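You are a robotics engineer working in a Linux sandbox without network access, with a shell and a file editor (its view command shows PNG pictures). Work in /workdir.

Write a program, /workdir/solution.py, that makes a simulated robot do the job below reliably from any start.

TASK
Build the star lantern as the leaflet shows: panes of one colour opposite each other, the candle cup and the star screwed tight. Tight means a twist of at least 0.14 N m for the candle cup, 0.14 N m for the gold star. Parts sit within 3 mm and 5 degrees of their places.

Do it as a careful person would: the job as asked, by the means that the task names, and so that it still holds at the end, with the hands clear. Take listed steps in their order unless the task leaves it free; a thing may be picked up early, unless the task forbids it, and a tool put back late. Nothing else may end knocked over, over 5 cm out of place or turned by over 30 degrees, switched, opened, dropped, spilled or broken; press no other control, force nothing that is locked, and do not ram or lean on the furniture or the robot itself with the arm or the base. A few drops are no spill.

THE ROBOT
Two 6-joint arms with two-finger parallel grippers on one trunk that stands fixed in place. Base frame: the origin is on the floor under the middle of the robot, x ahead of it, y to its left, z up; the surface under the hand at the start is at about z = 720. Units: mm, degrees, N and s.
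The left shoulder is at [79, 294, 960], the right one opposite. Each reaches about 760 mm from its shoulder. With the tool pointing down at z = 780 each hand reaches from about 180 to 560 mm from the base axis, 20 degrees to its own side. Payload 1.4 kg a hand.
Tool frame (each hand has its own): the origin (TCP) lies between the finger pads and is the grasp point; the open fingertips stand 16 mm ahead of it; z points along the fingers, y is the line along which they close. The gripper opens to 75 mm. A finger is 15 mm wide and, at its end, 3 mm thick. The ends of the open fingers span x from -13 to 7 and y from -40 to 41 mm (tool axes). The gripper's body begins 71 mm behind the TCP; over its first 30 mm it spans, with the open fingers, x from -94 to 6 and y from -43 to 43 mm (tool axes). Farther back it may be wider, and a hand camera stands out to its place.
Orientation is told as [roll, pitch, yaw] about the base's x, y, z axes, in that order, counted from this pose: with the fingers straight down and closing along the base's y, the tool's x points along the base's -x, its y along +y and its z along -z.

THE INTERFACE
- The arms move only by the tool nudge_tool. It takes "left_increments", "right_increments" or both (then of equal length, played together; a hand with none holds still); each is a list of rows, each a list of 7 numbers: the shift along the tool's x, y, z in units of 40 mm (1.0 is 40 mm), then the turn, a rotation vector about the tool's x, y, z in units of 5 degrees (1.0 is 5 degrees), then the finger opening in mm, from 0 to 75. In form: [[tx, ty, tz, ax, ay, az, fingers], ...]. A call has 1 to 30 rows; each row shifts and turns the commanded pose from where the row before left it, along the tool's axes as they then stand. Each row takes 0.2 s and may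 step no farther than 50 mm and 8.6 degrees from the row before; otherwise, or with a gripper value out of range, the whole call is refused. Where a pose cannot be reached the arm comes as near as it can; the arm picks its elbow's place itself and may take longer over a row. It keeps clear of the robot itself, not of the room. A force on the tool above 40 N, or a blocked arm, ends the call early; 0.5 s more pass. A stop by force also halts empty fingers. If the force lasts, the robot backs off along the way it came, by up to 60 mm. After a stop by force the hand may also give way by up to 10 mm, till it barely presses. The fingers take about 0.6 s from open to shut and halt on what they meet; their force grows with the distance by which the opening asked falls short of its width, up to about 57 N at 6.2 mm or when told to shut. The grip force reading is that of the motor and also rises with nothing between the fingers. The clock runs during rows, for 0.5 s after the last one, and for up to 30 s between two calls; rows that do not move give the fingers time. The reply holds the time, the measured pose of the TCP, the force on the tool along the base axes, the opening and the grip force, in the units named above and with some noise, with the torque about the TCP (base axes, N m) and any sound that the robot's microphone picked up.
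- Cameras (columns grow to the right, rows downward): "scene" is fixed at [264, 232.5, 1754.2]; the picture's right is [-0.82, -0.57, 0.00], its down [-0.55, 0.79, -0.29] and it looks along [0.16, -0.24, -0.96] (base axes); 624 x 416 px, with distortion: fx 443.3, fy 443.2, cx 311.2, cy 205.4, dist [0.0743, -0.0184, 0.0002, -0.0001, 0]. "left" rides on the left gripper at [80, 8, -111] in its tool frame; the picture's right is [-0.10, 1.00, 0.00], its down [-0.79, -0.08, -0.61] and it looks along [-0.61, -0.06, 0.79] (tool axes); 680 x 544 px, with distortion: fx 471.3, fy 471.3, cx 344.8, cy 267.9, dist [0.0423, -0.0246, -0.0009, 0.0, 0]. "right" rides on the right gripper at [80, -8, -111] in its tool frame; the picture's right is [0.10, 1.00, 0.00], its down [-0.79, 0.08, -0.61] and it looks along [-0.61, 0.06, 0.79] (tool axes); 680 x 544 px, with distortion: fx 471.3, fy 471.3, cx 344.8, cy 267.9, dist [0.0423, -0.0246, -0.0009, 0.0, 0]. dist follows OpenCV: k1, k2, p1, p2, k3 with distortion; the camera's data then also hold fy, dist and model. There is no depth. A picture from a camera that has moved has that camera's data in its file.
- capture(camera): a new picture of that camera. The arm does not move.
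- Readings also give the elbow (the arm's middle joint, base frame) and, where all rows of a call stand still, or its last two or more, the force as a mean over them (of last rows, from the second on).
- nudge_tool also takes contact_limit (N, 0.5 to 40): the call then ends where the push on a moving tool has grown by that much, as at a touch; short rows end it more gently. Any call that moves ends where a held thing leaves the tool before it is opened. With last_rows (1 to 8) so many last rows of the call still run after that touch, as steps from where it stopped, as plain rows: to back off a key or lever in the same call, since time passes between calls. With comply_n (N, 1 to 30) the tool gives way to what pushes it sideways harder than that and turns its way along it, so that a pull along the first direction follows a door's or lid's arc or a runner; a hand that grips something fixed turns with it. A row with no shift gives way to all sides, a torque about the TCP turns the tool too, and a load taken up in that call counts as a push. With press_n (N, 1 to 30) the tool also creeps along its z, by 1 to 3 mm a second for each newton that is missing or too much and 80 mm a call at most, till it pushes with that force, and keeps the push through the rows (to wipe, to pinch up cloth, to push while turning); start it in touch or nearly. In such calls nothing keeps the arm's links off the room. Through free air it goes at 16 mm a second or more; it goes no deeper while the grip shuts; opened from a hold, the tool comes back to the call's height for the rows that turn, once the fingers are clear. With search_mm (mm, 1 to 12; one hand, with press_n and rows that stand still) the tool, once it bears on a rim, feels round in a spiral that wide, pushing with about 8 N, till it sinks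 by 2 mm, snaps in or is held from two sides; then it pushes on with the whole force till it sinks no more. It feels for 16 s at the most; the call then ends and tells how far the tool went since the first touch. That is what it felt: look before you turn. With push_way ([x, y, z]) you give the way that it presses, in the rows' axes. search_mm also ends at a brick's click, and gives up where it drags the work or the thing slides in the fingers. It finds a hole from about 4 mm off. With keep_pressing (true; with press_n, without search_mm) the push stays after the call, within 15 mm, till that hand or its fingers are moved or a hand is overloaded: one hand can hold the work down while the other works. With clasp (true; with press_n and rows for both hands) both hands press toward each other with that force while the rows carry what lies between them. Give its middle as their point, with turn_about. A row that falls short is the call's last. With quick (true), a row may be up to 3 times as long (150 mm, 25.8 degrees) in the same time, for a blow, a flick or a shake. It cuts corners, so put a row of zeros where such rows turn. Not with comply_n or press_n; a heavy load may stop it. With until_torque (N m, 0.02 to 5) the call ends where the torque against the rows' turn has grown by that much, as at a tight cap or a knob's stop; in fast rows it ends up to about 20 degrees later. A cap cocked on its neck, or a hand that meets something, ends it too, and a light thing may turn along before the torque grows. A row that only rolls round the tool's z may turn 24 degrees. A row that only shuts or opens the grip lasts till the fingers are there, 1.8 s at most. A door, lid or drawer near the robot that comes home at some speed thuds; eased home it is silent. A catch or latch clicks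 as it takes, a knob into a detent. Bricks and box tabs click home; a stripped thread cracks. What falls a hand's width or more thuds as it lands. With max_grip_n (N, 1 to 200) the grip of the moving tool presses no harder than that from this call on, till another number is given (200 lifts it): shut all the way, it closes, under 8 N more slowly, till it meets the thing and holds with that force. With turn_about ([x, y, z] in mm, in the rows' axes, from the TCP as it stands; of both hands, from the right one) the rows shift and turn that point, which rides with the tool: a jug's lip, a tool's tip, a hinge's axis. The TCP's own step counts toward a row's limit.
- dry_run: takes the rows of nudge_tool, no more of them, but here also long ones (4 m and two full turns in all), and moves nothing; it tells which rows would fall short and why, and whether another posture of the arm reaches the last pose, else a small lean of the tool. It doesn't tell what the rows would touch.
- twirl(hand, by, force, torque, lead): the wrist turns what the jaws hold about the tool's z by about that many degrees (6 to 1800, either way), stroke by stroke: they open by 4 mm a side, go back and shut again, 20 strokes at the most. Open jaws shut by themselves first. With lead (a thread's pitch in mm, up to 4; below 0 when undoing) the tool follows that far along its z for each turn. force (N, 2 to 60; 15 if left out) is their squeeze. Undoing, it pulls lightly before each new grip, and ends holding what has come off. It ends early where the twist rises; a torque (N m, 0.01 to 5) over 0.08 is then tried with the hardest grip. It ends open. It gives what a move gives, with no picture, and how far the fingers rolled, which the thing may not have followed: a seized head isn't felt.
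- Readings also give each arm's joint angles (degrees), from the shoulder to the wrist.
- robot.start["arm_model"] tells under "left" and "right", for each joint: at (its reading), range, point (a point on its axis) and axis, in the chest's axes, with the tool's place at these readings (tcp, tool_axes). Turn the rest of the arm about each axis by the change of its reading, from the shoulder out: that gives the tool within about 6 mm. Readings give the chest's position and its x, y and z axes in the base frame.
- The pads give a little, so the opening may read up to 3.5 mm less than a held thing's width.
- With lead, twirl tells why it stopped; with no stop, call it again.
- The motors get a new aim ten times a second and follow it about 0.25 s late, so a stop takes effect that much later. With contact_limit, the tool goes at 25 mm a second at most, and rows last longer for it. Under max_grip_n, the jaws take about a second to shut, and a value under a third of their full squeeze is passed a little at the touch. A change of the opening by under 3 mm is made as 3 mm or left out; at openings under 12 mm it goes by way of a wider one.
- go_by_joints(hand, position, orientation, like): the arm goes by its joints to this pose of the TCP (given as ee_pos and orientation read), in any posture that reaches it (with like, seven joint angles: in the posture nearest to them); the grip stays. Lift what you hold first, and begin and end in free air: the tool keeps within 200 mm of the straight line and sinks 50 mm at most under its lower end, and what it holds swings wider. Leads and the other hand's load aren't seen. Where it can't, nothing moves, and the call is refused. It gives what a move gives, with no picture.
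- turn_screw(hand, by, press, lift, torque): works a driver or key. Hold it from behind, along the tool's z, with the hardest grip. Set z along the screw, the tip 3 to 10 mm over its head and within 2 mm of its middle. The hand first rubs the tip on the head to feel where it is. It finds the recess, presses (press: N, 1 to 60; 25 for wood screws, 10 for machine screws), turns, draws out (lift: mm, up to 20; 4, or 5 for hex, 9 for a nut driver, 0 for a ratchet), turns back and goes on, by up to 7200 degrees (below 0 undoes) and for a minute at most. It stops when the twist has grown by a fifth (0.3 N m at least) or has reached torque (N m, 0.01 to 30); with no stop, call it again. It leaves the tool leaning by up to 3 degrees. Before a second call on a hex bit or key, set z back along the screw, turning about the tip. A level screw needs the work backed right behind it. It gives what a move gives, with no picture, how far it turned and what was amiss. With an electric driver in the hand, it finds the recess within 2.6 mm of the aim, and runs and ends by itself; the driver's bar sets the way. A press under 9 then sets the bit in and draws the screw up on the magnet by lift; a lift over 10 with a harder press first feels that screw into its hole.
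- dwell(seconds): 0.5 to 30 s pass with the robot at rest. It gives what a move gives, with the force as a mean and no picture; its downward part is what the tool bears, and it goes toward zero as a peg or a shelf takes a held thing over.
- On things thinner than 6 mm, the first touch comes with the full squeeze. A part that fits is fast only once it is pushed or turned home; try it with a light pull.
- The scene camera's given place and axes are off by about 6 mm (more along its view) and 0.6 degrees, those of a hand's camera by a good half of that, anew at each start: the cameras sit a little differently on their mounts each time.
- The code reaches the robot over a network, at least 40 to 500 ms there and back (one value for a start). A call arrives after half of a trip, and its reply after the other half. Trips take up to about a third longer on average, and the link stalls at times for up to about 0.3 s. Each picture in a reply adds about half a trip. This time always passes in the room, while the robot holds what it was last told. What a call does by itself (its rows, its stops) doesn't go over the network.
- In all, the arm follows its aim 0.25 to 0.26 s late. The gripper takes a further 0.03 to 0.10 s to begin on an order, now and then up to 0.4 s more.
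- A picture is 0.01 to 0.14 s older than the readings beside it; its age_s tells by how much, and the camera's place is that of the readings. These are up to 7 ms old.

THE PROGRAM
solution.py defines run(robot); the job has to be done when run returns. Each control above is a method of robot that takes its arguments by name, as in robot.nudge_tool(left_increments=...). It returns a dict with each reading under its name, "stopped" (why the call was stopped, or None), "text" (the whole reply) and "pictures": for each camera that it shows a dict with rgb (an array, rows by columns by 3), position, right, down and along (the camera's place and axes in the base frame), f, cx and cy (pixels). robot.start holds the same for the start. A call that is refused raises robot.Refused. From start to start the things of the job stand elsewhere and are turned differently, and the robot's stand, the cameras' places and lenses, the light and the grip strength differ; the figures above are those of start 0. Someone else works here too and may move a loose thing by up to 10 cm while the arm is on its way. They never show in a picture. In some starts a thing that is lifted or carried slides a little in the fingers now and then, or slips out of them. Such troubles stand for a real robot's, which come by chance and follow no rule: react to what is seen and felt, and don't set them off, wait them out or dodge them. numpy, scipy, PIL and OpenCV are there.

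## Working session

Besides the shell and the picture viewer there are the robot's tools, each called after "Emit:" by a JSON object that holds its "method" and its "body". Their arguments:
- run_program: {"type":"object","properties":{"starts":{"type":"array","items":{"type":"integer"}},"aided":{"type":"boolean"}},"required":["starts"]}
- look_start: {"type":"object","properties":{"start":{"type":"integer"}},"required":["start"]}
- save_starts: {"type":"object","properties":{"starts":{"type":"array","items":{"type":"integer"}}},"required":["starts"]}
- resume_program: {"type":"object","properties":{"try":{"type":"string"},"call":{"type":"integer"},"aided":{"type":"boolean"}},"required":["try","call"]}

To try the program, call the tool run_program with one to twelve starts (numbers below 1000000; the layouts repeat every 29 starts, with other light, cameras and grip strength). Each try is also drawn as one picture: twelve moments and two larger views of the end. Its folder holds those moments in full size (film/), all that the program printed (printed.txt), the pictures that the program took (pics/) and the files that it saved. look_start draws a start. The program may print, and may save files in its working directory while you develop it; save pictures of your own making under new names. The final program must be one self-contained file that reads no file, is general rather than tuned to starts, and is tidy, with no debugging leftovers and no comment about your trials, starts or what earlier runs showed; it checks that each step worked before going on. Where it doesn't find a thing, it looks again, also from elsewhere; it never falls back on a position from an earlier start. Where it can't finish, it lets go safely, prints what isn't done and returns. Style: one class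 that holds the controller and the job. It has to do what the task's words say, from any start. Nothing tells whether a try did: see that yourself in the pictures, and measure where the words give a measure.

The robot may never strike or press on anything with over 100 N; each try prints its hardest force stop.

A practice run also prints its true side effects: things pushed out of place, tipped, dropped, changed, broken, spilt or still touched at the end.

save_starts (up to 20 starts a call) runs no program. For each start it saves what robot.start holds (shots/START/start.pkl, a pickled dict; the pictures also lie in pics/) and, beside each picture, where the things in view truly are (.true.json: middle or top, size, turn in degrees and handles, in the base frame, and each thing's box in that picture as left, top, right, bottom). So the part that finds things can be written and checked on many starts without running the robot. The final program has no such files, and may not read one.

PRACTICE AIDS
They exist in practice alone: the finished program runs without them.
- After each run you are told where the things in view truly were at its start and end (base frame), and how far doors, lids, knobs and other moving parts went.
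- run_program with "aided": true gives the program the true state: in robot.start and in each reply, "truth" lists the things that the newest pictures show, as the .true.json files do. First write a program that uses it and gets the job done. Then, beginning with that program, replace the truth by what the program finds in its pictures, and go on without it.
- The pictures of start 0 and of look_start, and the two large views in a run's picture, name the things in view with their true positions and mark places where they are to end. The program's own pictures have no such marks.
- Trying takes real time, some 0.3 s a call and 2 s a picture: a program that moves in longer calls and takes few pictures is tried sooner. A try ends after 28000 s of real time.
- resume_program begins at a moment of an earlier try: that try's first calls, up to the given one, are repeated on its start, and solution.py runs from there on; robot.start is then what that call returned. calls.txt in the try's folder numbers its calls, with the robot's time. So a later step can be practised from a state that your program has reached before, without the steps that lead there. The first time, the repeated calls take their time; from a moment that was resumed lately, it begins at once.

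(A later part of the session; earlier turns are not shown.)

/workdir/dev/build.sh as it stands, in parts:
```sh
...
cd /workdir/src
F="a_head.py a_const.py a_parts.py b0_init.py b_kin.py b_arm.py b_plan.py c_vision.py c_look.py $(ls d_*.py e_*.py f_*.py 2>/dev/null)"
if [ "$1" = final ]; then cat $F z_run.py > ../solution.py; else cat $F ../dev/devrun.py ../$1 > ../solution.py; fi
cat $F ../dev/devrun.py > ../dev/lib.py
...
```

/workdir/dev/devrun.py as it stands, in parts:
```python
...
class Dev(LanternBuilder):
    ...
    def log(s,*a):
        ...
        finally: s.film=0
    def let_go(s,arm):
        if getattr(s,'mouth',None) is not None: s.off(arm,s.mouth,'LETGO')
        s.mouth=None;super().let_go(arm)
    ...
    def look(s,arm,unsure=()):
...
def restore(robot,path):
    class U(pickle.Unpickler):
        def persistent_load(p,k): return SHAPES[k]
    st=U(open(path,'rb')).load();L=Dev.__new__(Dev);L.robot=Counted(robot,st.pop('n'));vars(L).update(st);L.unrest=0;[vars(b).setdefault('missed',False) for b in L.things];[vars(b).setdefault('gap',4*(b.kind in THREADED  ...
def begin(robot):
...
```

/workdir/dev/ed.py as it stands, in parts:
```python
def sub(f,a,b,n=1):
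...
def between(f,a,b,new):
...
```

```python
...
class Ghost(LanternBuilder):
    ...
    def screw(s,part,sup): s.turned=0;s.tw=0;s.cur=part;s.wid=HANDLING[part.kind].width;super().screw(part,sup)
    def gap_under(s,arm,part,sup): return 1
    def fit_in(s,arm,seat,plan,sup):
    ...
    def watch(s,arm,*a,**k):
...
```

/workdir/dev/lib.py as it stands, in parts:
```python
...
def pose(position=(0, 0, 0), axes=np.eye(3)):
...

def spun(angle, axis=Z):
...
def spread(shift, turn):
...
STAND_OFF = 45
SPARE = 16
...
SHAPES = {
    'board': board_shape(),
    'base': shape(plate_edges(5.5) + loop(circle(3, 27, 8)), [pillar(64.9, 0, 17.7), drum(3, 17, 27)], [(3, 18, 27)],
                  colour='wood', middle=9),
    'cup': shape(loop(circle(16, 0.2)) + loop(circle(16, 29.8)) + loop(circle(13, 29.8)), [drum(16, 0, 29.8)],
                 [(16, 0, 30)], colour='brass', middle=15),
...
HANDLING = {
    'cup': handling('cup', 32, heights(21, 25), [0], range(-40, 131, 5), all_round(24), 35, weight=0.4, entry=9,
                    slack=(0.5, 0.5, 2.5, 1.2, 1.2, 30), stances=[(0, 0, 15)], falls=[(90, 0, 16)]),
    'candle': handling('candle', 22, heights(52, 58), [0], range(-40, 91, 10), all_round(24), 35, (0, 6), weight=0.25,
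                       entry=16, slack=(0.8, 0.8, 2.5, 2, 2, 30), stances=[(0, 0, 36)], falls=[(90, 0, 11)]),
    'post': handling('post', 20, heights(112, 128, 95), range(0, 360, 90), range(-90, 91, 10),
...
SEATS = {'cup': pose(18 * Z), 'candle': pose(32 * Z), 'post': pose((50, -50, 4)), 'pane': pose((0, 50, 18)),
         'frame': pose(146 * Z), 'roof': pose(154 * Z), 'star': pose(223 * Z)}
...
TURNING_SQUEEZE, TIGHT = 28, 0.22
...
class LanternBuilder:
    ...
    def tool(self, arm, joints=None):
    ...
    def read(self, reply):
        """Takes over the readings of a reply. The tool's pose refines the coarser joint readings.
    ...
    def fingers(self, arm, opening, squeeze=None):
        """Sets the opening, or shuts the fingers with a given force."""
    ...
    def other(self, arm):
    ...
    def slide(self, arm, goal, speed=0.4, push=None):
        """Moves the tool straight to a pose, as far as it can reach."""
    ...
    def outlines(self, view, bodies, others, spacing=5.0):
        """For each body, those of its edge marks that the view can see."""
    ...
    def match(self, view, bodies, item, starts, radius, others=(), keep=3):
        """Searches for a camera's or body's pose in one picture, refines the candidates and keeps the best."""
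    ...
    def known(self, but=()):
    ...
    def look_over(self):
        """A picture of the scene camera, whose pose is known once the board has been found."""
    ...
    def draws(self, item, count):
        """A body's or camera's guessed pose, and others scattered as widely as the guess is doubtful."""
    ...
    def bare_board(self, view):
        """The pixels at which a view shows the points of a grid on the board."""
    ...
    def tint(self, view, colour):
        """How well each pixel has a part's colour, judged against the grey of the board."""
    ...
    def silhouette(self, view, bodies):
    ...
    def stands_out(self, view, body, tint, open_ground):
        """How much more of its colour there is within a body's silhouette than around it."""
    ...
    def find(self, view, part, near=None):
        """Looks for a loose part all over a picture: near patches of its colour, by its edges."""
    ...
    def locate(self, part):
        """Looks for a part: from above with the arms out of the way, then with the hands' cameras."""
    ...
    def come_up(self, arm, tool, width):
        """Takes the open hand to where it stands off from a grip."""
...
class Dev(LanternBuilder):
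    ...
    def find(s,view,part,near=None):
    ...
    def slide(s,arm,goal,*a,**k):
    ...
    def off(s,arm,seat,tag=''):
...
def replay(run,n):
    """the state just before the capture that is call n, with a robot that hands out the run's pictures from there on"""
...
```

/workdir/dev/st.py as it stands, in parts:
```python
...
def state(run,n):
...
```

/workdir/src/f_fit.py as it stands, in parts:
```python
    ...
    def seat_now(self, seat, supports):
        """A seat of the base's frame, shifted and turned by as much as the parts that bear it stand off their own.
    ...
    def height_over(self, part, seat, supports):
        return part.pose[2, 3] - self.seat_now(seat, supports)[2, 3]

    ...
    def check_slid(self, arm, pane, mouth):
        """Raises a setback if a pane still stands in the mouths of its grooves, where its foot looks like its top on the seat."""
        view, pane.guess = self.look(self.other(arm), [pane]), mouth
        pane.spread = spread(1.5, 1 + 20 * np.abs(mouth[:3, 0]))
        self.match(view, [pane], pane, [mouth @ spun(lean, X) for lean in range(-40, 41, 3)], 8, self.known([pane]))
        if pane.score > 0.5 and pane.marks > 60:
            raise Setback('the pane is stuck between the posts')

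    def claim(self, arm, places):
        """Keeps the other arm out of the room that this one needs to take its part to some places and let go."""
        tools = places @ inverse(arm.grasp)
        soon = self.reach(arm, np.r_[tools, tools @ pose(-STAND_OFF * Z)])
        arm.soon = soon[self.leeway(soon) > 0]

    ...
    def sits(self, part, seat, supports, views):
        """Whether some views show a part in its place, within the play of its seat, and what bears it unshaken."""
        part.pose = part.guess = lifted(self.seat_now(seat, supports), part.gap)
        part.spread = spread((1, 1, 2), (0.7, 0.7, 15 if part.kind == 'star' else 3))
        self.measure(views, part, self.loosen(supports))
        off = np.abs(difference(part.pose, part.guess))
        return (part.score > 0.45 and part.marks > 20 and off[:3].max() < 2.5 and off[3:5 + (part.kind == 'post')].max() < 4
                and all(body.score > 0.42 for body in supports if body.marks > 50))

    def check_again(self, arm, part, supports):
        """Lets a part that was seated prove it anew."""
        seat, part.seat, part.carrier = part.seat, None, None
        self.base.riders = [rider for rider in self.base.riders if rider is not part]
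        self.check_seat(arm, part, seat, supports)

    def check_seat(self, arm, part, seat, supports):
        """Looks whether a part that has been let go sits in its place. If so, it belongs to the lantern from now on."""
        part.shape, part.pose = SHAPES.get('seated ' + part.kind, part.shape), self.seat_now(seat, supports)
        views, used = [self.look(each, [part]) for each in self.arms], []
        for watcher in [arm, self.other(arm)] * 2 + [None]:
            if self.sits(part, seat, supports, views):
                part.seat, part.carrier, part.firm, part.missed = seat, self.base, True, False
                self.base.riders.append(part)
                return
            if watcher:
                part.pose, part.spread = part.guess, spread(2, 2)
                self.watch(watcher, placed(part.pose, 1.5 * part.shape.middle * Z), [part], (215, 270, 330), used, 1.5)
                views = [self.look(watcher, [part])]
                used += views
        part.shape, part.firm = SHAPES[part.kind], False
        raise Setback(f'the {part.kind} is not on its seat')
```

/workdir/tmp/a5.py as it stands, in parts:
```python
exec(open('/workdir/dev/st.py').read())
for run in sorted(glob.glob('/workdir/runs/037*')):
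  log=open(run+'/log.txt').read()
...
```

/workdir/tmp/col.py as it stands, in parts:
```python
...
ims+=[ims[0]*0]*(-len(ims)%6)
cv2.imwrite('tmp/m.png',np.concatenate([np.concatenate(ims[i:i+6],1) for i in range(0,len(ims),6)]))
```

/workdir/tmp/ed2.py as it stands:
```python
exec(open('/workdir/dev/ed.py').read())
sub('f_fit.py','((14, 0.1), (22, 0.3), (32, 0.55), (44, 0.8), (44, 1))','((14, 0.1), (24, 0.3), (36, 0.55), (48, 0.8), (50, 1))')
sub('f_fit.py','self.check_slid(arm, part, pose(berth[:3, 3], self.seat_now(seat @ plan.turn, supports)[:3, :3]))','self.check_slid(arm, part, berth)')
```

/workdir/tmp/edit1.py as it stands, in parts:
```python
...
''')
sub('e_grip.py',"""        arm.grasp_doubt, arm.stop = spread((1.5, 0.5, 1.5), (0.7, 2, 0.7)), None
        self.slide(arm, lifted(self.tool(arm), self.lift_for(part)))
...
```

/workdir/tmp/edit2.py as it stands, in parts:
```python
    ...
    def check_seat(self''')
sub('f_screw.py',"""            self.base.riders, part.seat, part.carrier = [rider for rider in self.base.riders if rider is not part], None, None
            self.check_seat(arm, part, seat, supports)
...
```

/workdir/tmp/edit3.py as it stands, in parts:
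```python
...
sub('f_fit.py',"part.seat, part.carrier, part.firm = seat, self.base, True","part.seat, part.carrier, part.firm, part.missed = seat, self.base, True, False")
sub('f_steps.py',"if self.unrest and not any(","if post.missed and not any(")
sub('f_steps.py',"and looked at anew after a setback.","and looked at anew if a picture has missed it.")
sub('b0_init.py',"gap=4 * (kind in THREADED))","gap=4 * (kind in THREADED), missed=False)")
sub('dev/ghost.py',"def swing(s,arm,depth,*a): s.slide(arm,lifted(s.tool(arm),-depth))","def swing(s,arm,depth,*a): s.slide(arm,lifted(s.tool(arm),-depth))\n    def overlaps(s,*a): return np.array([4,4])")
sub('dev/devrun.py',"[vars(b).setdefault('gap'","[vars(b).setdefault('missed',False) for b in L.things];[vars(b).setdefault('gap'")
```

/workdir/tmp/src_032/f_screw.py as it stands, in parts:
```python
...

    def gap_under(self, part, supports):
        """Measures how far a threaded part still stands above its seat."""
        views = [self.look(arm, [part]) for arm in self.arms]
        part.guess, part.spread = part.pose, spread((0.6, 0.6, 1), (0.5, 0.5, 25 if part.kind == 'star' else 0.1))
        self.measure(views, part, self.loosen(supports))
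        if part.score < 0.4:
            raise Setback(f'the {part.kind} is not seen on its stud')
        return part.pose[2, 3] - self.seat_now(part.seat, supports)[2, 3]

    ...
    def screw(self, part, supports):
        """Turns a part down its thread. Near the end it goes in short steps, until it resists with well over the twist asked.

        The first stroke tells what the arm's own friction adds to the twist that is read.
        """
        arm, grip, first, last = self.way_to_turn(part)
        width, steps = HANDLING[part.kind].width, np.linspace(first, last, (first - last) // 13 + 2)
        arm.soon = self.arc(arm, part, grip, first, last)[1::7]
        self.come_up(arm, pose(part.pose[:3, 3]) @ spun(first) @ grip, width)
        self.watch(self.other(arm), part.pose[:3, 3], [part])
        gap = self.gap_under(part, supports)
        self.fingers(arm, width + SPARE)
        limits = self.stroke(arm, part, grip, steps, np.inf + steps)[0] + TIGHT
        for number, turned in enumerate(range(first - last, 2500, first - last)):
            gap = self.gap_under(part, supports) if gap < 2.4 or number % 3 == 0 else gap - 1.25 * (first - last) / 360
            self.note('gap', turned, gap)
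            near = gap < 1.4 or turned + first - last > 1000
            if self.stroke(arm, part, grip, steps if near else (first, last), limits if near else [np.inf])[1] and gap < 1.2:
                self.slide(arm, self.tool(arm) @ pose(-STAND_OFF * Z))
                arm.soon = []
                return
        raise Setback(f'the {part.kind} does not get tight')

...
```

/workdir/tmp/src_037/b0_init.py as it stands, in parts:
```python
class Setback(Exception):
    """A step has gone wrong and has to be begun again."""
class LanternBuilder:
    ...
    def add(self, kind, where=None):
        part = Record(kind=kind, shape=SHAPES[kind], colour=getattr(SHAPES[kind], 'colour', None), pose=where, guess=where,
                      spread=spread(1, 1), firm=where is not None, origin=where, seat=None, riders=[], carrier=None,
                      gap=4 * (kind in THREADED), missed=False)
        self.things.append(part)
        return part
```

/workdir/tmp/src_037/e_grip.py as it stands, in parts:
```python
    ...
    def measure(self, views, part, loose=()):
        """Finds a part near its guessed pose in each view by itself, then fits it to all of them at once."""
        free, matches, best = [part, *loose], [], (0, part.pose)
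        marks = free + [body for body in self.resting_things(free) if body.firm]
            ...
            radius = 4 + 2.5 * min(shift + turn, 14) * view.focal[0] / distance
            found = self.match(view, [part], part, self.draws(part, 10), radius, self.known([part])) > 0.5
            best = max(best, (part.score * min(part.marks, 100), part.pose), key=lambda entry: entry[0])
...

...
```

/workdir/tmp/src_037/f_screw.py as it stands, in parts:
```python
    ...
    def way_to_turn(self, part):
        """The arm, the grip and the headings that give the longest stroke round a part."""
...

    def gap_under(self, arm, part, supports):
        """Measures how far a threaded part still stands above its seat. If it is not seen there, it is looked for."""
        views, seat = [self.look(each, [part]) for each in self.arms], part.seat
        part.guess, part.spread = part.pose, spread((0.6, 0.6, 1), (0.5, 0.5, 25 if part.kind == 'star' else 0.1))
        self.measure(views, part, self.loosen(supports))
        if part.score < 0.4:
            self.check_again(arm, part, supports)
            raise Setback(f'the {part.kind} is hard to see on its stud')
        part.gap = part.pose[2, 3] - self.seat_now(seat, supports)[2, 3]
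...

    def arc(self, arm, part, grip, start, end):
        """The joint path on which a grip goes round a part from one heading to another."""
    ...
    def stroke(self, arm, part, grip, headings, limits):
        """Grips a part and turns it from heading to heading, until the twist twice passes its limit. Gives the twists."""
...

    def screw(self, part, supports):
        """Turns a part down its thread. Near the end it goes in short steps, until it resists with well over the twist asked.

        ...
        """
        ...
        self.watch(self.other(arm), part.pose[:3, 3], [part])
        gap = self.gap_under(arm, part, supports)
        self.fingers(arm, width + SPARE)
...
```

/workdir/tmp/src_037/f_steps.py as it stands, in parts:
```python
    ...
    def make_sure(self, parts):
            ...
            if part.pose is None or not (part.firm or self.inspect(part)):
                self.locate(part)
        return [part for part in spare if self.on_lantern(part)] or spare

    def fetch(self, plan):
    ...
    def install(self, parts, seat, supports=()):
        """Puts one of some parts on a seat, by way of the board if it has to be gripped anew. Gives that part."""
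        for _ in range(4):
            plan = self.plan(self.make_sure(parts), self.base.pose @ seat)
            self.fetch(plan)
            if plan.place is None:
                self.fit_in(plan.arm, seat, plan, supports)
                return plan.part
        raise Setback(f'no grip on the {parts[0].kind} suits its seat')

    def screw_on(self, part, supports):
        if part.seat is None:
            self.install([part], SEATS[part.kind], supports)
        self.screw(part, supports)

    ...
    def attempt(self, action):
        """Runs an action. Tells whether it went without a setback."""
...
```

```bash
cd /workdir; cat > tmp/ed3.py <<'E'
exec(open('/workdir/dev/ed.py').read())
between('f_fit.py','        if pane.score > 0.5 and pane.marks > 60:','    def claim(self','''        if pane.score > 0.45 and self.stands_out(view, pane, self.tint(view, pane.colour), True) > 0.45:
            pane.firm = False
            raise Setback('the pane is stuck between the posts')

''')
sub('e_grip.py','found = self.match(view, [part], part, self.draws(part, 10), radius, self.known([part])) > 0.5',
 'starts = self.draws(part, 10 + int(np.sqrt(part.spread[5, 5])))\n            found = self.match(view, [part], part, starts, radius, self.known([part])) > 0.5')
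sub('f_fit.py',"(0.7, 0.7, 15 if part.kind == 'star' else 3)","(0.7, 0.7, 60 if part.kind == 'star' else 3)")
sub('f_screw.py',"(0.5, 0.5, 25 if part.kind == 'star' else 0.1)","(0.5, 0.5, 60 if part.kind == 'star' else 0.1)")
sub('f_fit.py',"part.shape, part.firm = SHAPES[part.kind], False\n","part.shape, part.firm, part.left_on = SHAPES[part.kind], False, seat\n")
sub('f_fit.py',"part.seat, part.carrier, part.firm, part.missed = seat, self.base, True, False","part.seat, part.carrier, part.firm, part.missed, part.left_on = seat, self.base, True, False, None")
sub('b0_init.py',"missed=False)","missed=False, left_on=None)")
sub('f_steps.py',"""                self.locate(part)
""","""                self.locate(part)
            part.left_on = None
""")
sub('f_steps.py','''        """Puts one of some parts on a seat, by way of the board if it has to be gripped anew. Gives that part."""
''','''        """Puts one of some parts on a seat, by way of the board if it has to be gripped anew. Gives that part.

        A part that was left there, but was not seen to sit, first gets another look.
        """
        for part in parts:
            if part.left_on is not None and np.allclose(part.left_on[:3, 3], seat[:3, 3]):
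                if self.attempt(partial(self.check_seat, self.arms[0], part, part.left_on, supports)):
                    return part
''')
sub('dev/devrun.py',"[vars(b).setdefault('missed',False) for b in L.things];","[vars(b).setdefault('missed',False) for b in L.things];[vars(b).setdefault('left_on',None) for b in L.things];")
sub('dev/devrun.py',"    def let_go(s,arm):","""    def check_slid(s,arm,pane,mouth):
        try: super().check_slid(arm,pane,mouth)
        finally: s.log('SLID',pane.score,pane.firm)
    def let_go(s,arm):""")
E
python tmp/ed3.py; dev/build.sh t/full.py; awk '/STEP 15/{f=1} f' runs/037_start109/log.txt | grep -v "trim\|look" | head -50 | cut -c1-190
```

```text
2403 ../solution.py
[1115 2195s] STEP 15 screwing the star tight cpu 201 MB 196
[1120 2212s]   watch right True [-176.39 -344.     51.44]  cpu 0.2
[1122 2212s]   measure star 0.72 208 chg [ 0.04  0.01  0.23 -0.12 -0.14  0.78] vague 1.12 true [-1.5 -0.6  1. ] t0 y90.0
[1141 2255s]   measure star 0.57 179 chg [-0.21 -0.14 -1.42 -0.09 -0.58  4.95] vague 1.18 true [ 1.  -0.4  1.4] t0 y-7.0
[1154 2287s]   measure star 0.64 203 chg [0.13 0.29 1.13 0.3  0.7  0.33] vague 1.13 true [-0.5 -0.6  0.3] t0 y-105.0
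[1174 2345s]   measure star 0.58 195 chg [-0.18 -0.27 -0.35 -0.    0.06  2.24] vague 1.14 true [-1.3 -0.3 -0.4] t0 y58.0
[1187 2377s]   measure star 0.65 199 chg [-0.36  0.44 -0.42  0.39  0.06  1.27] vague 1.17 true [-1.  -0.6  0.1] t0 y-41.0
[1199 2407s]   measure star 0.32 182 chg [ 0.07  0.28 -0.42  0.13  0.23  2.17] vague 1.15 true [-1.2 -0.8  0.5] t0 y-123.0
[1201 2407s]   measure star 0.36 199 chg [ 0.12  0.59 -0.89  0.77  0.02 -0.97] vague 1.57 true [-1.3 -0.7  1. ] t0 y-123.0
[1201 2407s]   sits False 0.36 199 [(0.83, 311)]
[1201 2407s]   watch left False [-120.03  -27.27  -77.94]  cpu 3.9
[1202 2407s]   measure star 0.29 189 chg [-0.46 -0.03 -0.62 -0.02 -0.11 -0.17] vague 2.91 true [-0.6 -0.3  0.8] t0 y-123.0
[1202 2407s]   sits False 0.29 189 [(0.81, 168)]
[1204 2418s]   watch right True [-178.08 -343.17   49.9 ]  cpu 0.2
[1205 2418s]   measure star 0.61 9 chg [ 0.33 -0.22 -0.69  0.02  0.05 -0.01] vague 6.32 true [-1.  -0.   1.2] t0 y-123.0
[1205 2418s]   sits False 0.61 9 [(0.75, 140)]
[1205 2418s]   watch left False [-118.78  -27.27  -76.89]  cpu 3.8
[1206 2418s]   measure star 0.25 189 chg [-0.32 -0.09 -0.45 -0.08 -0.03  1.48] vague 2.9 true [-0.7 -0.2  1. ] t0 y-123.0
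[1206 2418s]   sits False 0.25 189 [(0.82, 167)]
[1208 2428s]   watch right True [-357.48 -230.75  150.07]  cpu 0.1
[1209 2428s]   measure star 0.0 0 chg [0. 0. 0. 0. 0. 0.] vague 9.57 true [-0.9 -0.3  0.6] t0 y-123.0
[1209 2428s]   sits False 0.0 0 [(0.63, 83)]
[1209 2428s] SEAT star 0.0 [ 0.45  0.01  1.94 -0.    0.    0.16]
[1209 2428s] REPORT Setback: the star is not on its seat
[1212 2436s] REPORT Setback: no free way for the left arm
[1213 2440s] REPORT Setback: no free way for the left arm
[1215 2449s]   watch right True [-263.58 -284.04   47.54]  cpu 0.2
[1216 2449s]   find star right False 0.59 true None
[1216 2449s]   watch left False [-118.96  -27.31  -64.92]  cpu 4.1
[1222 2470s]   find star scene False 0 true None
[1223 2470s]   find star scene False 0 true None
[1226 2490s]   watch right True [-16.24   9.4  361.11]  cpu 1.2
[1227 2490s]   find star right False 0 true None
[1229 2497s]   watch right True [-13.84  15.11 358.82]  cpu 1.0
[1230 2497s]   find star right False 0 true None
[1234 2511s]   watch left True [ 14.41  -0.57 301.41]  cpu 1.0
[1235 2511s]   find star left False 0 true None
[1238 2527s]   watch right True [-161.91  144.41  207.08]  cpu 1.1
[1239 2527s]   find star right False 0 true None
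[1241 2539s]   watch left True [-144.39  164.71  206.8 ]  cpu 0.8
[1242 2539s]   find star left False 0 true None
[1244 2553s]   watch right True [-17.66   6.25 359.76]  cpu 0.9
[1245 2553s]   find star right False 0 true None
[1247 2565s]   watch left True [-47.65  69.62 288.94]  cpu 0.9
[1248 2565s]   find star left False 0 true None
[1251 2581s]   watch right True [-236.16 -155.59  271.1 ]  cpu 0.8
[1252 2581s]   find star right False 0 true None
[1252 2581s] REPORT Setback: the star is not to be found
[1257 2601s]   find star scene False 0 true None
[1258 2601s]   find star scene False 0 true None
```

```bash
cd /workdir; awk '/STEP 3/{exit} {print}' runs/037_start116/log.txt | grep "find\|REPORT\|STEP\|PLAN\|measure candle" | cut -c1-170 | head -90
```

```text
[0 0s] STEP -1 finding the parts cpu 2 MB 131
[8 16s]   find frame scene True 0.73 true [0.6 3.2 0. ] t0 y-38.0
[8 16s]   find roof scene True 0.5 true [  19.6 -705.4   -0.6] t0 y-90.0
[8 16s]   find candle scene False 0 true None
[8 16s]   find cup scene True 0.62 true [-0.6 -1.5 -0. ] t0 y-148.0
[8 16s]   find star scene True 0.38 true [  1.9 -39.3   3.8] t105 y36.0
[40 104s]   find roof left False 0 true None
[44 117s]   find roof right False 0 true None
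[50 131s]   find star right True 0.62 true [-0.1 -0.2  1.8] t105 y36.0
[56 152s]   find roof scene True 0.47 true [   5.  -729.2    8.4] t0 y-90.0
[59 158s]   find roof left False 0.47 true None
[63 172s]   find roof right False 0.47 true None
[64 172s]   find roof scene True 0.38 true [-2.8 -2.2  0.6] t0 y-90.0
[73 196s]   find candle scene False 0 true None
[74 196s]   find candle scene False 0 true None
[78 207s]   find candle right True 0.41 true [55.4 10.7 25. ] t0 y-8.0
[81 217s]   measure candle 0.11 96 chg [-0.07 -0.45 -0.01 -0.01 -0.    0.27] vague 1.28 true [55.7 11.1 25. ] t0 y-8.0
[81 217s]   measure candle 0.11 96 chg [ 0.06 -0.41 -0.08 -0.08 -0.    0.35] vague 3.33 true [55.6 11.1 25.1] t0 y-8.0
[81 217s]   measure candle 0.11 95 chg [ 0.46  0.07 -0.52 -1.65 -0.08  0.33] vague 28.12 true [55.2 10.6 26.5] t0 y-8.0
[81 217s]   find candle right False 0 true None
[84 226s]   measure candle 0.09 45 chg [-0.28 -0.49  0.01  0.01  0.    0.84] vague 7.04 true [56.2 11.2 24.9] t0 y-8.0
[84 226s]   measure candle 0.11 43 chg [ 0.61 -4.07  0.11  0.07  0.    1.3 ] vague 28.92 true [55.6 14.8 24.8] t0 y-8.0
[84 226s]   measure candle 0.09 44 chg [-0.36  0.73 -0.02  2.13  0.01  1.42] vague 54.43 true [56.7 10.  23.6] t0 y-8.0
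[84 226s]   find candle left False 0 true None
[87 234s]   find candle right True 0.42 true [-98.1 112.2  25. ] t0 y-8.0
[90 240s]   measure candle 0.26 64 chg [ 1.36  0.63  0.01  0.   -0.   -1.27] vague 0.65 true [-98.7 111.6  25. ] t0 y-8.0
[90 240s]   measure candle 0.26 64 chg [ 1.53  0.64  0.08 -0.01  0.   -1.47] vague 2.6 true [-98.7 111.6  24.9] t0 y-8.0
[90 240s]   measure candle 0.75 45 chg [25.55 10.82  3.68  6.57  0.08  0.29] vague 32.61 true [-123.9  101.2   25.4] t0 y-8.0
[94 256s] STEP 0 the candle cup cpu 49 MB 298
[98 265s] PLAN cup left 3.75 grip [ 0.  0. 25.] tilt 35 berth h0 lean0 cpu 1
[145 351s] STEP 1 screwing the cup tight cpu 59 MB 298
[319 721s] STEP 2 the candle cpu 69 MB 298
[322 729s]   measure candle 0.22 58 chg [ 0.48  0.77  0.03 -0.07  0.   -1.34] vague 0.87 true [-123.5  100.5   25.4] t0 y-8.0
[322 729s]   measure candle 0.32 60 chg [ 1.02  0.94  0.35 -0.63  0.02 -2.25] vague 2.31 true [-123.5  100.3   24.7] t0 y-8.0
[322 729s]   measure candle 0.48 40 chg [-0.42  0.71  2.16 -3.31  0.01 -0.31] vague 6.91 true [-123.3  100.7   21.2] t0 y-8.0
[322 729s]   find candle right False 0 true None
[327 742s]   measure candle 0.2 22 chg [ 0.28 -1.4   0.03 -0.   -0.    0.4 ] vague 3.02 true [-124.4  102.6   25.4] t0 y-8.0
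[327 742s]   measure candle 0.22 22 chg [ 0.08 -1.76  0.03 -0.02 -0.    2.1 ] vague 14.35 true [-125.3  103.    25.4] t0 y-8.0
[327 742s]   measure candle 0.26 28 chg [ 0.1  -0.65  0.63 -4.03  0.16 -1.2 ] vague 18.08 true [-123.2  102.1   22.3] t0 y-8.0
[327 742s]   find candle left False 0 true None
[333 760s]   find candle scene False 0 true None
[334 760s]   find candle scene False 0 true None
[338 772s]   find candle right True 0.45 true [55.6  9.9 24.9] t0 y-8.0
[341 781s]   measure candle 0.11 95 chg [ 0.22  0.69 -0.01 -0.01 -0.    0.55] vague 1.41 true [55.7  9.2 24.9] t0 y-8.0
[341 781s]   measure candle 0.11 95 chg [ 0.1   0.43 -0.17 -0.13 -0.    0.42] vague 3.82 true [55.7  9.4 25.2] t0 y-8.0
[341 781s]   measure candle 0.12 93 chg [ 0.73  0.85 -0.16 -2.12 -0.05  0.66] vague 31.01 true [55.2  9.  26.4] t0 y-8.0
[341 781s]   find candle right False 0 true None
[344 791s]   measure candle 0.09 43 chg [ 0.45  0.57 -0.01 -0.01  0.   -0.86] vague 4.76 true [54.6  9.3 24.9] t0 y-8.0
[344 791s]   measure candle 0.11 41 chg [ 1.7  -1.7   0.04 -0.04 -0.    2.05] vague 13.72 true [55.1 11.6 24.9] t0 y-8.0
[344 791s]   measure candle 0.1 41 chg [ 2.72  1.15 -0.06 -1.46 -0.01  3.7 ] vague 39.99 true [55.2  8.8 25.9] t0 y-8.0
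[344 791s]   find candle left False 0 true None
[347 799s]   find candle right True 0.41 true [-98.4 113.8  25.1] t0 y-8.0
[350 805s]   measure candle 0.26 64 chg [ 0.98  0.52 -0.    0.   -0.   -0.76] vague 0.67 true [-98.9 113.3  25.2] t0 y-8.0
[350 805s]   measure candle 0.27 64 chg [ 0.99  0.52 -0.01 -0.01  0.   -0.85] vague 2.53 true [-98.8 113.3  25.2] t0 y-8.0
[350 805s]   measure candle 0.27 64 chg [ 1.    0.45 -0.31 -1.39 -0.05 -1.02] vague 18.77 true [-98.7 113.4  24.6] t0 y-8.0
[350 805s]   find candle right False 0 true None
[353 812s]   measure candle 0.3 75 chg [-0.4   0.14 -0.04  0.03  0.   -0.33] vague 0.55 true [-97.7 113.7  25.2] t0 y-8.0
[353 812s]   measure candle 0.29 75 chg [-0.31 -0.14 -0.15  0.24  0.01 -0.19] vague 1.64 true [-97.9 114.   25.5] t0 y-8.0
[353 812s]   measure candle 0.32 75 chg [-0.39  0.1   0.    0.57  0.51  0.02] vague 1.97 true [-98.  113.7  25.5] t0 y-8.0
[353 812s]   find candle left False 0 true None
[356 820s]   find candle left False 0 true None
[359 826s]   find candle right False 0 true None
[362 833s]   find candle left False 0 true None
[365 841s]   find candle right False 0 true None
[368 850s]   find candle left False 0 true None
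[371 856s]   find candle right False 0 true None
[371 856s] REPORT Setback: the candle is not to be found
[378 876s]   find candle scene False 0 true None
[379 876s]   find candle scene False 0 true None
[383 888s]   find candle right True 0.42 true [55.6 11.7 25. ] t0 y-8.0
[386 900s]   measure candle 0.09 95 chg [ 0.09 -0.44 -0.   -0.    0.    0.25] vague 2.43 true [55.6 12.2 25. ] t0 y-8.0
[386 900s]   measure candle 0.09 95 chg [ 1.29 -0.42 -0.04 -0.03  0.    1.22] vague 3.61 true [55.  12.2 25. ] t0 y-8.0
[386 900s]   measure candle 0.09 91 chg [ 0.01 -0.04 -0.74 -1.62  0.24 -0.43] vague 34.05 true [55.3 11.8 26.7] t0 y-8.0
[386 900s]   find candle right False 0 true None
[390 911s]   measure candle 0.04 45 chg [-0.05 -0.71  0.02  0.01  0.    0.26] vague 9.85 true [55.8 12.5 25. ] t0 y-8.0
[390 911s]   measure candle 0.05 45 chg [ 1.39 -1.52  0.08  0.04  0.    1.07] vague 46.34 true [54.8 13.3 24.9] t0 y-8.0
[390 911s]   measure candle 0.05 46 chg [0.53 0.21 0.45 1.06 0.01 0.7 ] vague 61.44 true [55.5 11.5 23.9] t0 y-8.0
[390 911s]   find candle left False 0 true None
[393 918s]   find candle right True 0.51 true [-0.   1.  -0.2] t0 y-8.0
[396 924s]   measure candle 0.77 67 chg [-0.    0.76  0.04  0.16  0.12 -0.13] vague 0.31 true [-0.1  0.4 -0.3] t0 y-8.0
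[396 924s] PLAN candle left 4.22 grip [ 0.  0. 52.] tilt 40 berth h0 lean0 cpu 1
[401 938s]   measure candle 0.57 83 chg [-0.77  0.81 -0.58  0.16 -0.17 -3.84] vague 1.37 true [ 0.8 -0.3  0.3] t0 y-8.0
[415 959s]   measure candle 0.69 77 chg [ 0.27 -0.22  0.54 -0.16 -0.8   0.01] vague 0.51 true [ 0.7 -0.5 -1.2] t2 y6.0
[419 968s]   measure candle 0.57 129 chg [ 0.21  0.13  0.24  0.23  0.14 -0.01] vague 0.23 true [-0.1 -0.6 -0.1] t2 y6.0
[426 977s]   measure candle 0.59 124 chg [-0.37 -0.22 -0.16 -0.09  0.01 -0.  ] vague 0.19 true [-0.4 -0.7 -0.9] t2 y6.0
[428 977s]   measure candle 0.6 123 chg [ 0.07 -0.    0.08  0.01 -0.06 -0.  ] vague 0.16 true [-0.4 -0.7  0. ] t2 y6.0
[439 998s]   measure candle 0.63 119 chg [-0.44 -0.02 -0.27 -0.08  0.02  0.01] vague 0.31 true [-0.4 -0.1  0.3] t0 y6.0
```

```bash
cd /workdir; cat > tmp/ed4.py <<'E'
exec(open('/workdir/dev/ed.py').read())
sub('f_screw.py','''"""Measures how far a threaded part still stands above its seat. If it is not seen there, it is looked for."""
        views, seat = [self.look(each, [part]) for each in self.arms], part.seat
''','''"""Measures how far a threaded part still stands above its seat."""
        views = [self.look(each, [part]) for each in self.arms]
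''')
sub('f_screw.py','def gap_under(self, arm, part, supports):','def gap_under(self, part, supports):')
sub('f_screw.py','self.gap_under(arm, part, supports)','self.gap_under(part, supports)',0)
sub('f_screw.py','''        if part.score < 0.4:
            self.check_again(arm, part, supports)
''','''        part.missed = part.score < 0.4
        if part.missed:
''')
sub('f_screw.py','self.seat_now(seat, supports)','self.seat_now(part.seat, supports)')
between('f_screw.py','    def screw(self, part, supports):',None,'''    def tighten(self, arm, part, supports, grip, first, last):
        """Turns a part down its thread. Near the end it goes in short steps, until it resists with well over the twist asked.

        The first stroke tells what the arm's own friction adds to the twist that is read.
        """
        gap, steps = part.gap, np.linspace(first, last, (first - last) // 13 + 2)
        limits = self.stroke(arm, part, grip, steps, np.inf + steps)[0] + TIGHT
        for number, turned in enumerate(range(first - last, 2500, first - last)):
            gap = self.gap_under(part, supports) if gap < 2.4 or number % 3 == 0 else gap - 1.25 * (first - last) / 360
            near = gap < 1.4 or turned + first - last > 1000
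            if self.stroke(arm, part, grip, steps if near else (first, last), limits if near else [np.inf])[1] and gap < 1.2:
                return
        raise Setback(f'the {part.kind} does not get tight')

    def screw(self, part, supports):
        """Brings one hand to a threaded part and the other to watch, tightens the part and draws the fingers off."""
        arm, grip, first, last = self.way_to_turn(part)
        arm.soon, width = self.arc(arm, part, grip, first, last)[1::7], HANDLING[part.kind].width
        self.come_up(arm, pose(part.pose[:3, 3]) @ spun(first) @ grip, width)
        self.watch(self.other(arm), part.pose[:3, 3], [part])
        self.gap_under(part, supports)
        self.fingers(arm, width + SPARE)
        try:
            self.tighten(arm, part, supports, grip, first, last)
        finally:
            self.slide(arm, self.tool(arm) @ pose(-STAND_OFF * Z))
''')
sub('f_steps.py','''        if part.seat is None:
            self.install([part], SEATS[part.kind], supports)
''','''        if part.missed:
            self.check_again(self.arms[0], part, supports)
        if part.seat is None:
            self.install([part], SEATS[part.kind], supports)
''')
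sub('f_fit.py',"seat, part.seat, part.carrier = part.seat, None, None","seat, part.seat, part.carrier, part.missed = part.seat, None, None, False")
sub('f_fit.py',"part.seat, part.carrier, part.firm, part.missed, part.left_on = seat, self.base, True, False, None","part.seat, part.carrier, part.firm, part.left_on = seat, self.base, True, None")
sub('dev/ghost.py','def gap_under(s,arm,part,sup): return 1','def gap_under(s,part,sup): part.gap=1;return 1\n    def check_slid(s,*a): pass')
E
python tmp/ed4.py; dev/build.sh t/full.py; cat > tmp/a6.py <<'E'
exec(open('/workdir/dev/st.py').read())
run='/workdir/runs/037_start109'
L=replay(run,1198);t=time.time();print(L.gap_under(L.star,[L.roof]),time.time()-t)
for n,side in ((1202,0),(1205,1),(1206,0),(1209,1)):
    L=replay(run,n);v=L.look(L.arms[side],[L.star]);L.sits(L.star,SEATS['star'],[L.roof],[v]);print(len(L.outlines(v,[L.star],L.known([L.star]))[0][0]))
ims=[]
run='/workdir/runs/037_start116'
for n,side in ((73,None),(78,1),(87,1),(393,1)):
    L=replay(run,n);L.log=lambda *a:0;v=L.look_over() if side is None else L.look(L.arms[side]);t=L.tint(v,'wax')
    im=v.image[...,::-1].astype(np.uint8);ims.append(cv2.resize(np.r_[im,np.dstack([t*255]*3).astype(np.uint8)],(500,760)));print(L.greys[v.name])
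cv2.imwrite('tmp/m.png',np.concatenate(ims,1))
E
python tmp/a6.py
```

```text
2410 ../solution.py
look left sure 0.75 166 chg [-0.2  0.3  0.4  0.0 -0.2  0.3] cpu 0.5
look right sure 0.71 284 chg [-0.2  0.3  0.4  0.0  0.1 -0.1] cpu 0.5
  measure star 0.62 197 chg [-0.4 -0.6 -0.4 -0.3 -0.3 18.5] vague 1.07 true None
1.6022820381052725 2.485719919204712
look left sure 0.79 168 chg [ 0.1  0.1  0.6 -0.1 -0.0 -0.1] cpu 0.4
  measure star 0.61 187 chg [  -0.5   -0.2   -0.6    0.3   -0.6 -121.9] vague 2.53 true None
  sits True 0.61 187 [(0.81, 168)]
187
look right sure 0.73 182 chg [ 0.8 -0.2 -0.1  0.0 -0.2  0.0] cpu 0.4
  measure star 0.55 8 chg [ 0.1 -0.1 -0.6  0.0  0.1 11.7] vague 8.83 true None
  sits False 0.55 8 [(0.75, 140)]
8
look left sure 0.78 168 chg [-0.2  0.2 -0.1  0.1 -0.0 -0.1] cpu 0.4
  measure star 0.62 188 chg [  -0.5   -0.1   -0.5    0.3   -0.6 -121.6] vague 2.39 true None
  sits True 0.62 188 [(0.82, 167)]
186
look right sure 0.69 184 chg [ 0.3  0.3 -0.5  0.0  0.1  0.0] cpu 0.5
  measure star 0.0 0 chg [0.0 0.0 0.0 0.0 0.0 0.0] vague 13.33 true None
  sits False 0.0 0 [(0.63, 83)]
0
[172.0 174.0 160.0]
[172.0 174.0 158.0]
[128.0 129.0 112.0]
[155.0 159.0 143.0]
```

View /workdir/tmp/m.png

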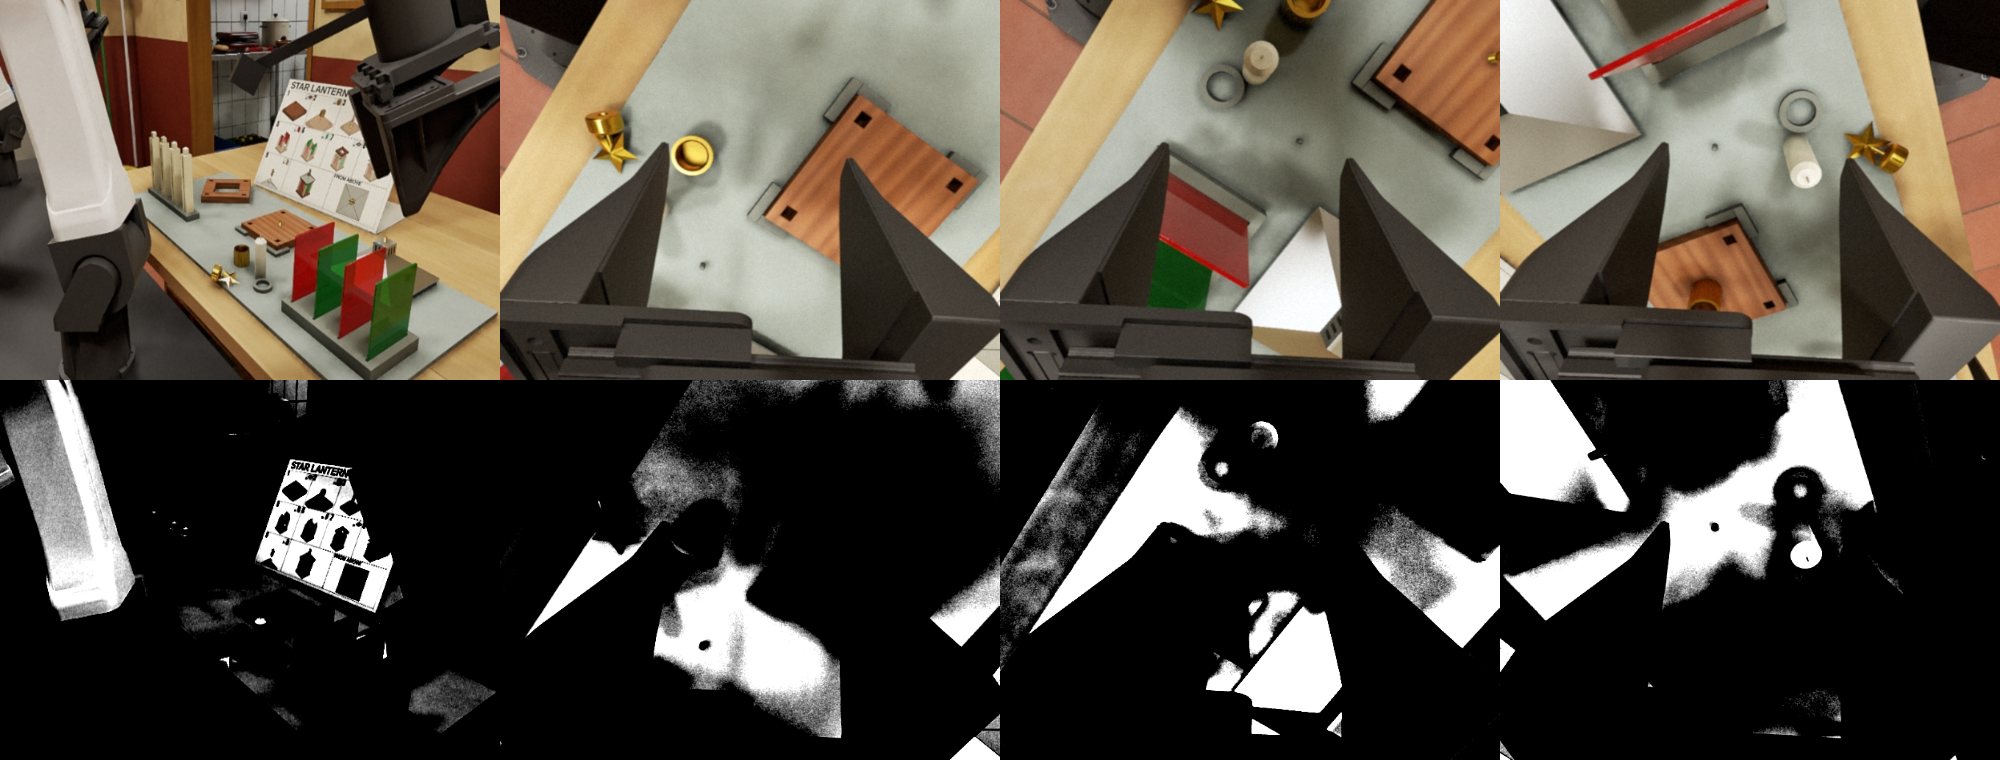

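```bash
cd /workdir; cat dev/sc4.py; cat > tmp/a7.py <<'E'
exec(open('/workdir/dev/st.py').read())
# candle pixel statistics in views where it was measured
for run in sorted(glob.glob('/workdir/runs/037*')):
    log=open(run+'/log.txt').read();part=log[:log.index('TOOK candle')]
    ms=re.findall(r'\[(\d+) \d+s\] look (\w+) .*\n(?:.*find.*\n)?\[\d+ \d+s\]   measure candle (0\.[5-9])',part)
    L0=state(os.path.basename(run),int(ms[-1][0])+1);cp=L0.candle.pose if not any(a.held for a in L0.arms) else L0.candle.origin
    for n,name in [(8,'scene')]+[(int(m[0]),m[1]) for m in ms[-2:]]:
        try: L=replay(run,n)
        except Exception as e: continue
        L.log=lambda *a:0
        try: v=L.look_over() if name=='scene' else L.look(L.arms[name=='right'])
        except AssertionError: continue
        L.tint(v,'wax');g=L.greys.get(v.name,170);r,gr,b=np.moveaxis(np.log(v.image/g+0.03),-1,0)
        m=cv2.erode(L.silhouette(v,[Record(shape=SHAPES['candle'],pose=cp)]),np.ones((3,3),np.uint8))>0;px=L.bare_board(v);px=px[:,1],px[:,0]
        if m.sum()<5 or len(px[0])<5: continue
        f=lambda x:'%5.2f %5.2f %5.2f'%tuple(np.percentile(x,(15,50,85)))
        print(run[-3:],name[:5].ljust(5),'warm',f((r-gr)[m]),'|',f((r-gr)[px]),' yel',f((gr-b)[m]),'|',f((gr-b)[px]),' blue',f(b[m]),'|',f(b[px]))
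E
python tmp/a7.py
```

```text
exec(open('/workdir/dev/off.py').read())
import sys
for n in map(int,sys.argv[1:]):
    T=fake(n);L=fake(n,False);t=time.time();v=L.look_over();b=L.find_board(v)
    if b is None: print(n,'NO BOARD');continue
    off=b[:3,3]-T.board.pose[:3,3];out=f"{n} {off.round()} y{difference(b,T.board.pose)[5]:.1f}"
    L.board,L.base=L.add('board',b),L.add('base',b)
    L.posts=[L.add('post',b@s) for s in RACKS['post'].sockets];L.panes=[L.add('pane',b@s@spun(1.9,X)) for s in RACKS['pane'].sockets]
    for k in('frame','roof','candle','cup','star'):
        p=L.add(k);ok=L.find(v,p);m=p.shape.middle*Z
        if not hasattr(T,k): out+=f' | {k} ?';continue
        tp=getattr(T,k).pose
        if ok:
            e=np.linalg.norm((placed(inverse(b)@p.pose,m)-placed(inverse(T.board.pose)@tp,m))[:2])
            out+=f" | {k} {p.merit:.2f} e{e:.0f}"+('!!' if e>(20 if k=='star' else 8) else '')
        else: out+=f" | {k} none"
    print(out,f'{time.time()-t:.0f}s',flush=True)
100 scene warm  0.03  0.05  0.08 | -0.01 -0.00  0.04  yel -0.01  0.01  0.08 | -0.01  0.00  0.05  blue -0.06  0.26  0.30 | -0.25  0.03  0.10
100 right warm  0.04  0.05  0.10 | -0.01 -0.00  0.01  yel -0.03  0.01  0.10 | -0.01  0.00  0.03  blue  0.02  0.25  0.38 | -0.11  0.03  0.15
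100 right warm  0.11  0.19  0.26 | -0.01 -0.00  0.01  yel  0.15  0.26  0.38 | -0.01  0.01  0.02  blue -0.92 -0.63 -0.31 | -0.08  0.03  0.07
104 scene warm  0.04  0.04  0.06 | -0.01  0.00  0.06  yel -0.02 -0.00  0.08 | -0.02 -0.00  0.05  blue -0.21  0.23  0.34 | -0.33  0.03  0.10
104 right warm  0.05  0.06  0.08 | -0.02 -0.01 -0.00  yel  0.01  0.03  0.09 | -0.02 -0.00  0.04  blue -0.17  0.09  0.18 | -0.41  0.03  0.11
104 right warm  0.06  0.08  0.10 | -0.01 -0.00  0.01  yel  0.09  0.14  0.17 | -0.02  0.00  0.04  blue -0.56 -0.31 -0.05 | -0.83  0.03  0.17
108 scene warm  0.05  0.08  0.14 | -0.01  0.00  0.04  yel  0.00  0.05  0.19 | -0.01 -0.00  0.03  blue -0.26  0.09  0.32 | -0.26  0.03  0.10
108 right warm  0.05  0.05  0.07 | -0.01  0.00  0.01  yel -0.04 -0.01  0.01 | -0.01  0.00  0.05  blue  0.29  0.39  0.41 | -0.58  0.03  0.14
108 right warm  0.20  0.25  0.30 | -0.01 -0.00  0.01  yel  0.25  0.32  0.38 | -0.02 -0.01  0.01  blue -1.10 -0.92 -0.72 | -0.05  0.03  0.07
109 scene warm  0.03  0.10  0.12 | -0.01 -0.00  0.03  yel -0.03  0.13  0.18 | -0.01  0.00  0.04  blue -0.35 -0.15  0.24 | -0.21  0.03  0.09
109 right warm  0.04  0.05  0.11 | -0.01 -0.00  0.00  yel -0.02  0.00  0.11 | -0.01  0.01  0.03  blue  0.01  0.28  0.36 | -0.07  0.03  0.15
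109 right warm  0.12  0.21  0.28 | -0.01 -0.00  0.00  yel  0.17  0.27  0.42 | -0.01 -0.00  0.02  blue -1.07 -0.72 -0.35 | -0.10  0.03  0.07
112 scene warm  0.05  0.06  0.09 | -0.01 -0.00  0.04  yel -0.03  0.03  0.11 | -0.01  0.00  0.04  blue -0.20  0.15  0.30 | -0.33  0.03  0.09
112 right warm  0.05  0.06  0.10 | -0.02 -0.02 -0.01  yel -0.01  0.02  0.10 | -0.03  0.00  0.01  blue  0.11  0.29  0.39 | -0.09  0.03  0.31
112 left  warm  0.11  0.17  0.24 | -0.01 -0.00 -0.00  yel  0.17  0.25  0.38 | -0.01 -0.00  0.04  blue -1.14 -0.83 -0.47 | -0.29  0.03  0.06
115 scene warm  0.04  0.05  0.08 | -0.01  0.00  0.04  yel -0.01  0.03  0.09 | -0.01 -0.00  0.03  blue -0.14  0.16  0.30 | -0.29  0.03  0.11
115 right warm  0.04  0.05  0.06 | -0.01 -0.01 -0.00  yel  0.01  0.04  0.08 | -0.00  0.01  0.03  blue -0.04  0.13  0.29 | -0.22  0.03  0.11
115 right warm  0.06  0.10  0.14 | -0.01 -0.00  0.01  yel  0.10  0.15  0.21 | -0.02 -0.00  0.03  blue -0.66 -0.41 -0.20 | -0.24  0.03  0.15
116 scene warm  0.03  0.06  0.08 | -0.02 -0.01  0.36  yel  0.04  0.12  0.17 | -0.02 -0.00  0.30  blue -0.77 -0.27 -0.06 | -0.76  0.03  0.12
116 right warm  0.04  0.05  0.06 | -0.01 -0.00  0.01  yel -0.03 -0.00  0.05 | -0.02  0.00  0.04  blue  0.07  0.27  0.39 | -0.37  0.03  0.13
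116 left  warm  0.10  0.15  0.18 |  0.00  0.01  0.04  yel  0.15  0.21  0.28 | -0.04 -0.01  0.07  blue -1.09 -0.74 -0.38 | -0.78  0.03  0.21
119 scene warm  0.03  0.03  0.04 | -0.02 -0.01  0.04  yel -0.03 -0.00  0.06 | -0.01  0.00  0.05  blue -0.03  0.28  0.35 | -0.39  0.03  0.12
119 right warm  0.06  0.07  0.08 | -0.00  0.01  0.02  yel  0.01  0.04  0.08 | -0.02 -0.00  0.03  blue -0.10  0.10  0.19 | -0.27  0.03  0.12
119 left  warm  0.08  0.11  0.16 | -0.00  0.00  0.02  yel  0.11  0.17  0.25 | -0.03 -0.00  0.03  blue -0.83 -0.55 -0.30 | -0.42  0.03  0.19
t33 scene warm  0.04  0.05  0.06 | -0.01  0.00  0.03  yel -0.02  0.03  0.11 | -0.01 -0.00  0.04  blue -0.21  0.09  0.32 | -0.27  0.03  0.10
t33 right warm  0.04  0.05  0.06 | -0.01 -0.00  0.01  yel -0.01  0.02  0.08 | -0.01  0.01  0.03  blue -0.04  0.17  0.28 | -0.12  0.03  0.09
t33 right warm  0.05  0.09  0.12 | -0.01 -0.00  0.01  yel  0.11  0.17  0.21 | -0.01  0.00  0.04  blue -0.75 -0.50 -0.20 | -0.18  0.03  0.10
t39 scene warm  0.03  0.05  0.08 | -0.01  0.00  0.03  yel -0.02  0.02  0.10 | -0.01  0.00  0.05  blue -0.20  0.16  0.30 | -0.21  0.03  0.09
t39 right warm  0.05  0.06  0.07 | -0.01  0.00  0.01  yel -0.02  0.02  0.11 | -0.02 -0.01  0.01  blue -0.22  0.14  0.27 | -0.08  0.03  0.12
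t39 right warm  0.08  0.13  0.21 | -0.01 -0.00  0.01  yel  0.16  0.23  0.31 | -0.01 -0.00  0.03  blue -0.94 -0.69 -0.35 | -0.22  0.03  0.07
t67 scene warm  0.11  0.13  0.15 | -0.01  0.00  0.01  yel  0.02  0.04  0.06 | -0.02 -0.00  0.03  blue -1.31 -1.18 -1.08 | -0.20  0.03  0.13
t67 right warm  0.03  0.06  0.08 | -0.01 -0.00  0.01  yel  0.00  0.04  0.07 | -0.03  0.00  0.04  blue -0.03  0.17  0.27 | -0.33  0.03  0.23
t67 left  warm  0.08  0.13  0.15 | -0.00  0.00  0.02  yel  0.12  0.17  0.23 | -0.04 -0.01  0.08  blue -0.90 -0.57 -0.26 | -0.64  0.03  0.27
t84 scene warm  0.05  0.05  0.07 | -0.00  0.01  0.02  yel -0.01  0.01  0.09 | -0.01 -0.00  0.03  blue -0.18  0.19  0.29 | -0.18  0.03  0.10
t84 right warm  0.06  0.07  0.09 | -0.00  0.01  0.02  yel -0.02  0.01  0.06 | -0.03 -0.01  0.03  blue -0.00  0.18  0.31 | -0.20  0.03  0.15
t84 right warm  0.06  0.10  0.18 | -0.01  0.00  0.01  yel  0.12  0.18  0.26 | -0.01  0.01  0.03  blue -0.68 -0.44 -0.18 | -0.14  0.03  0.12
```

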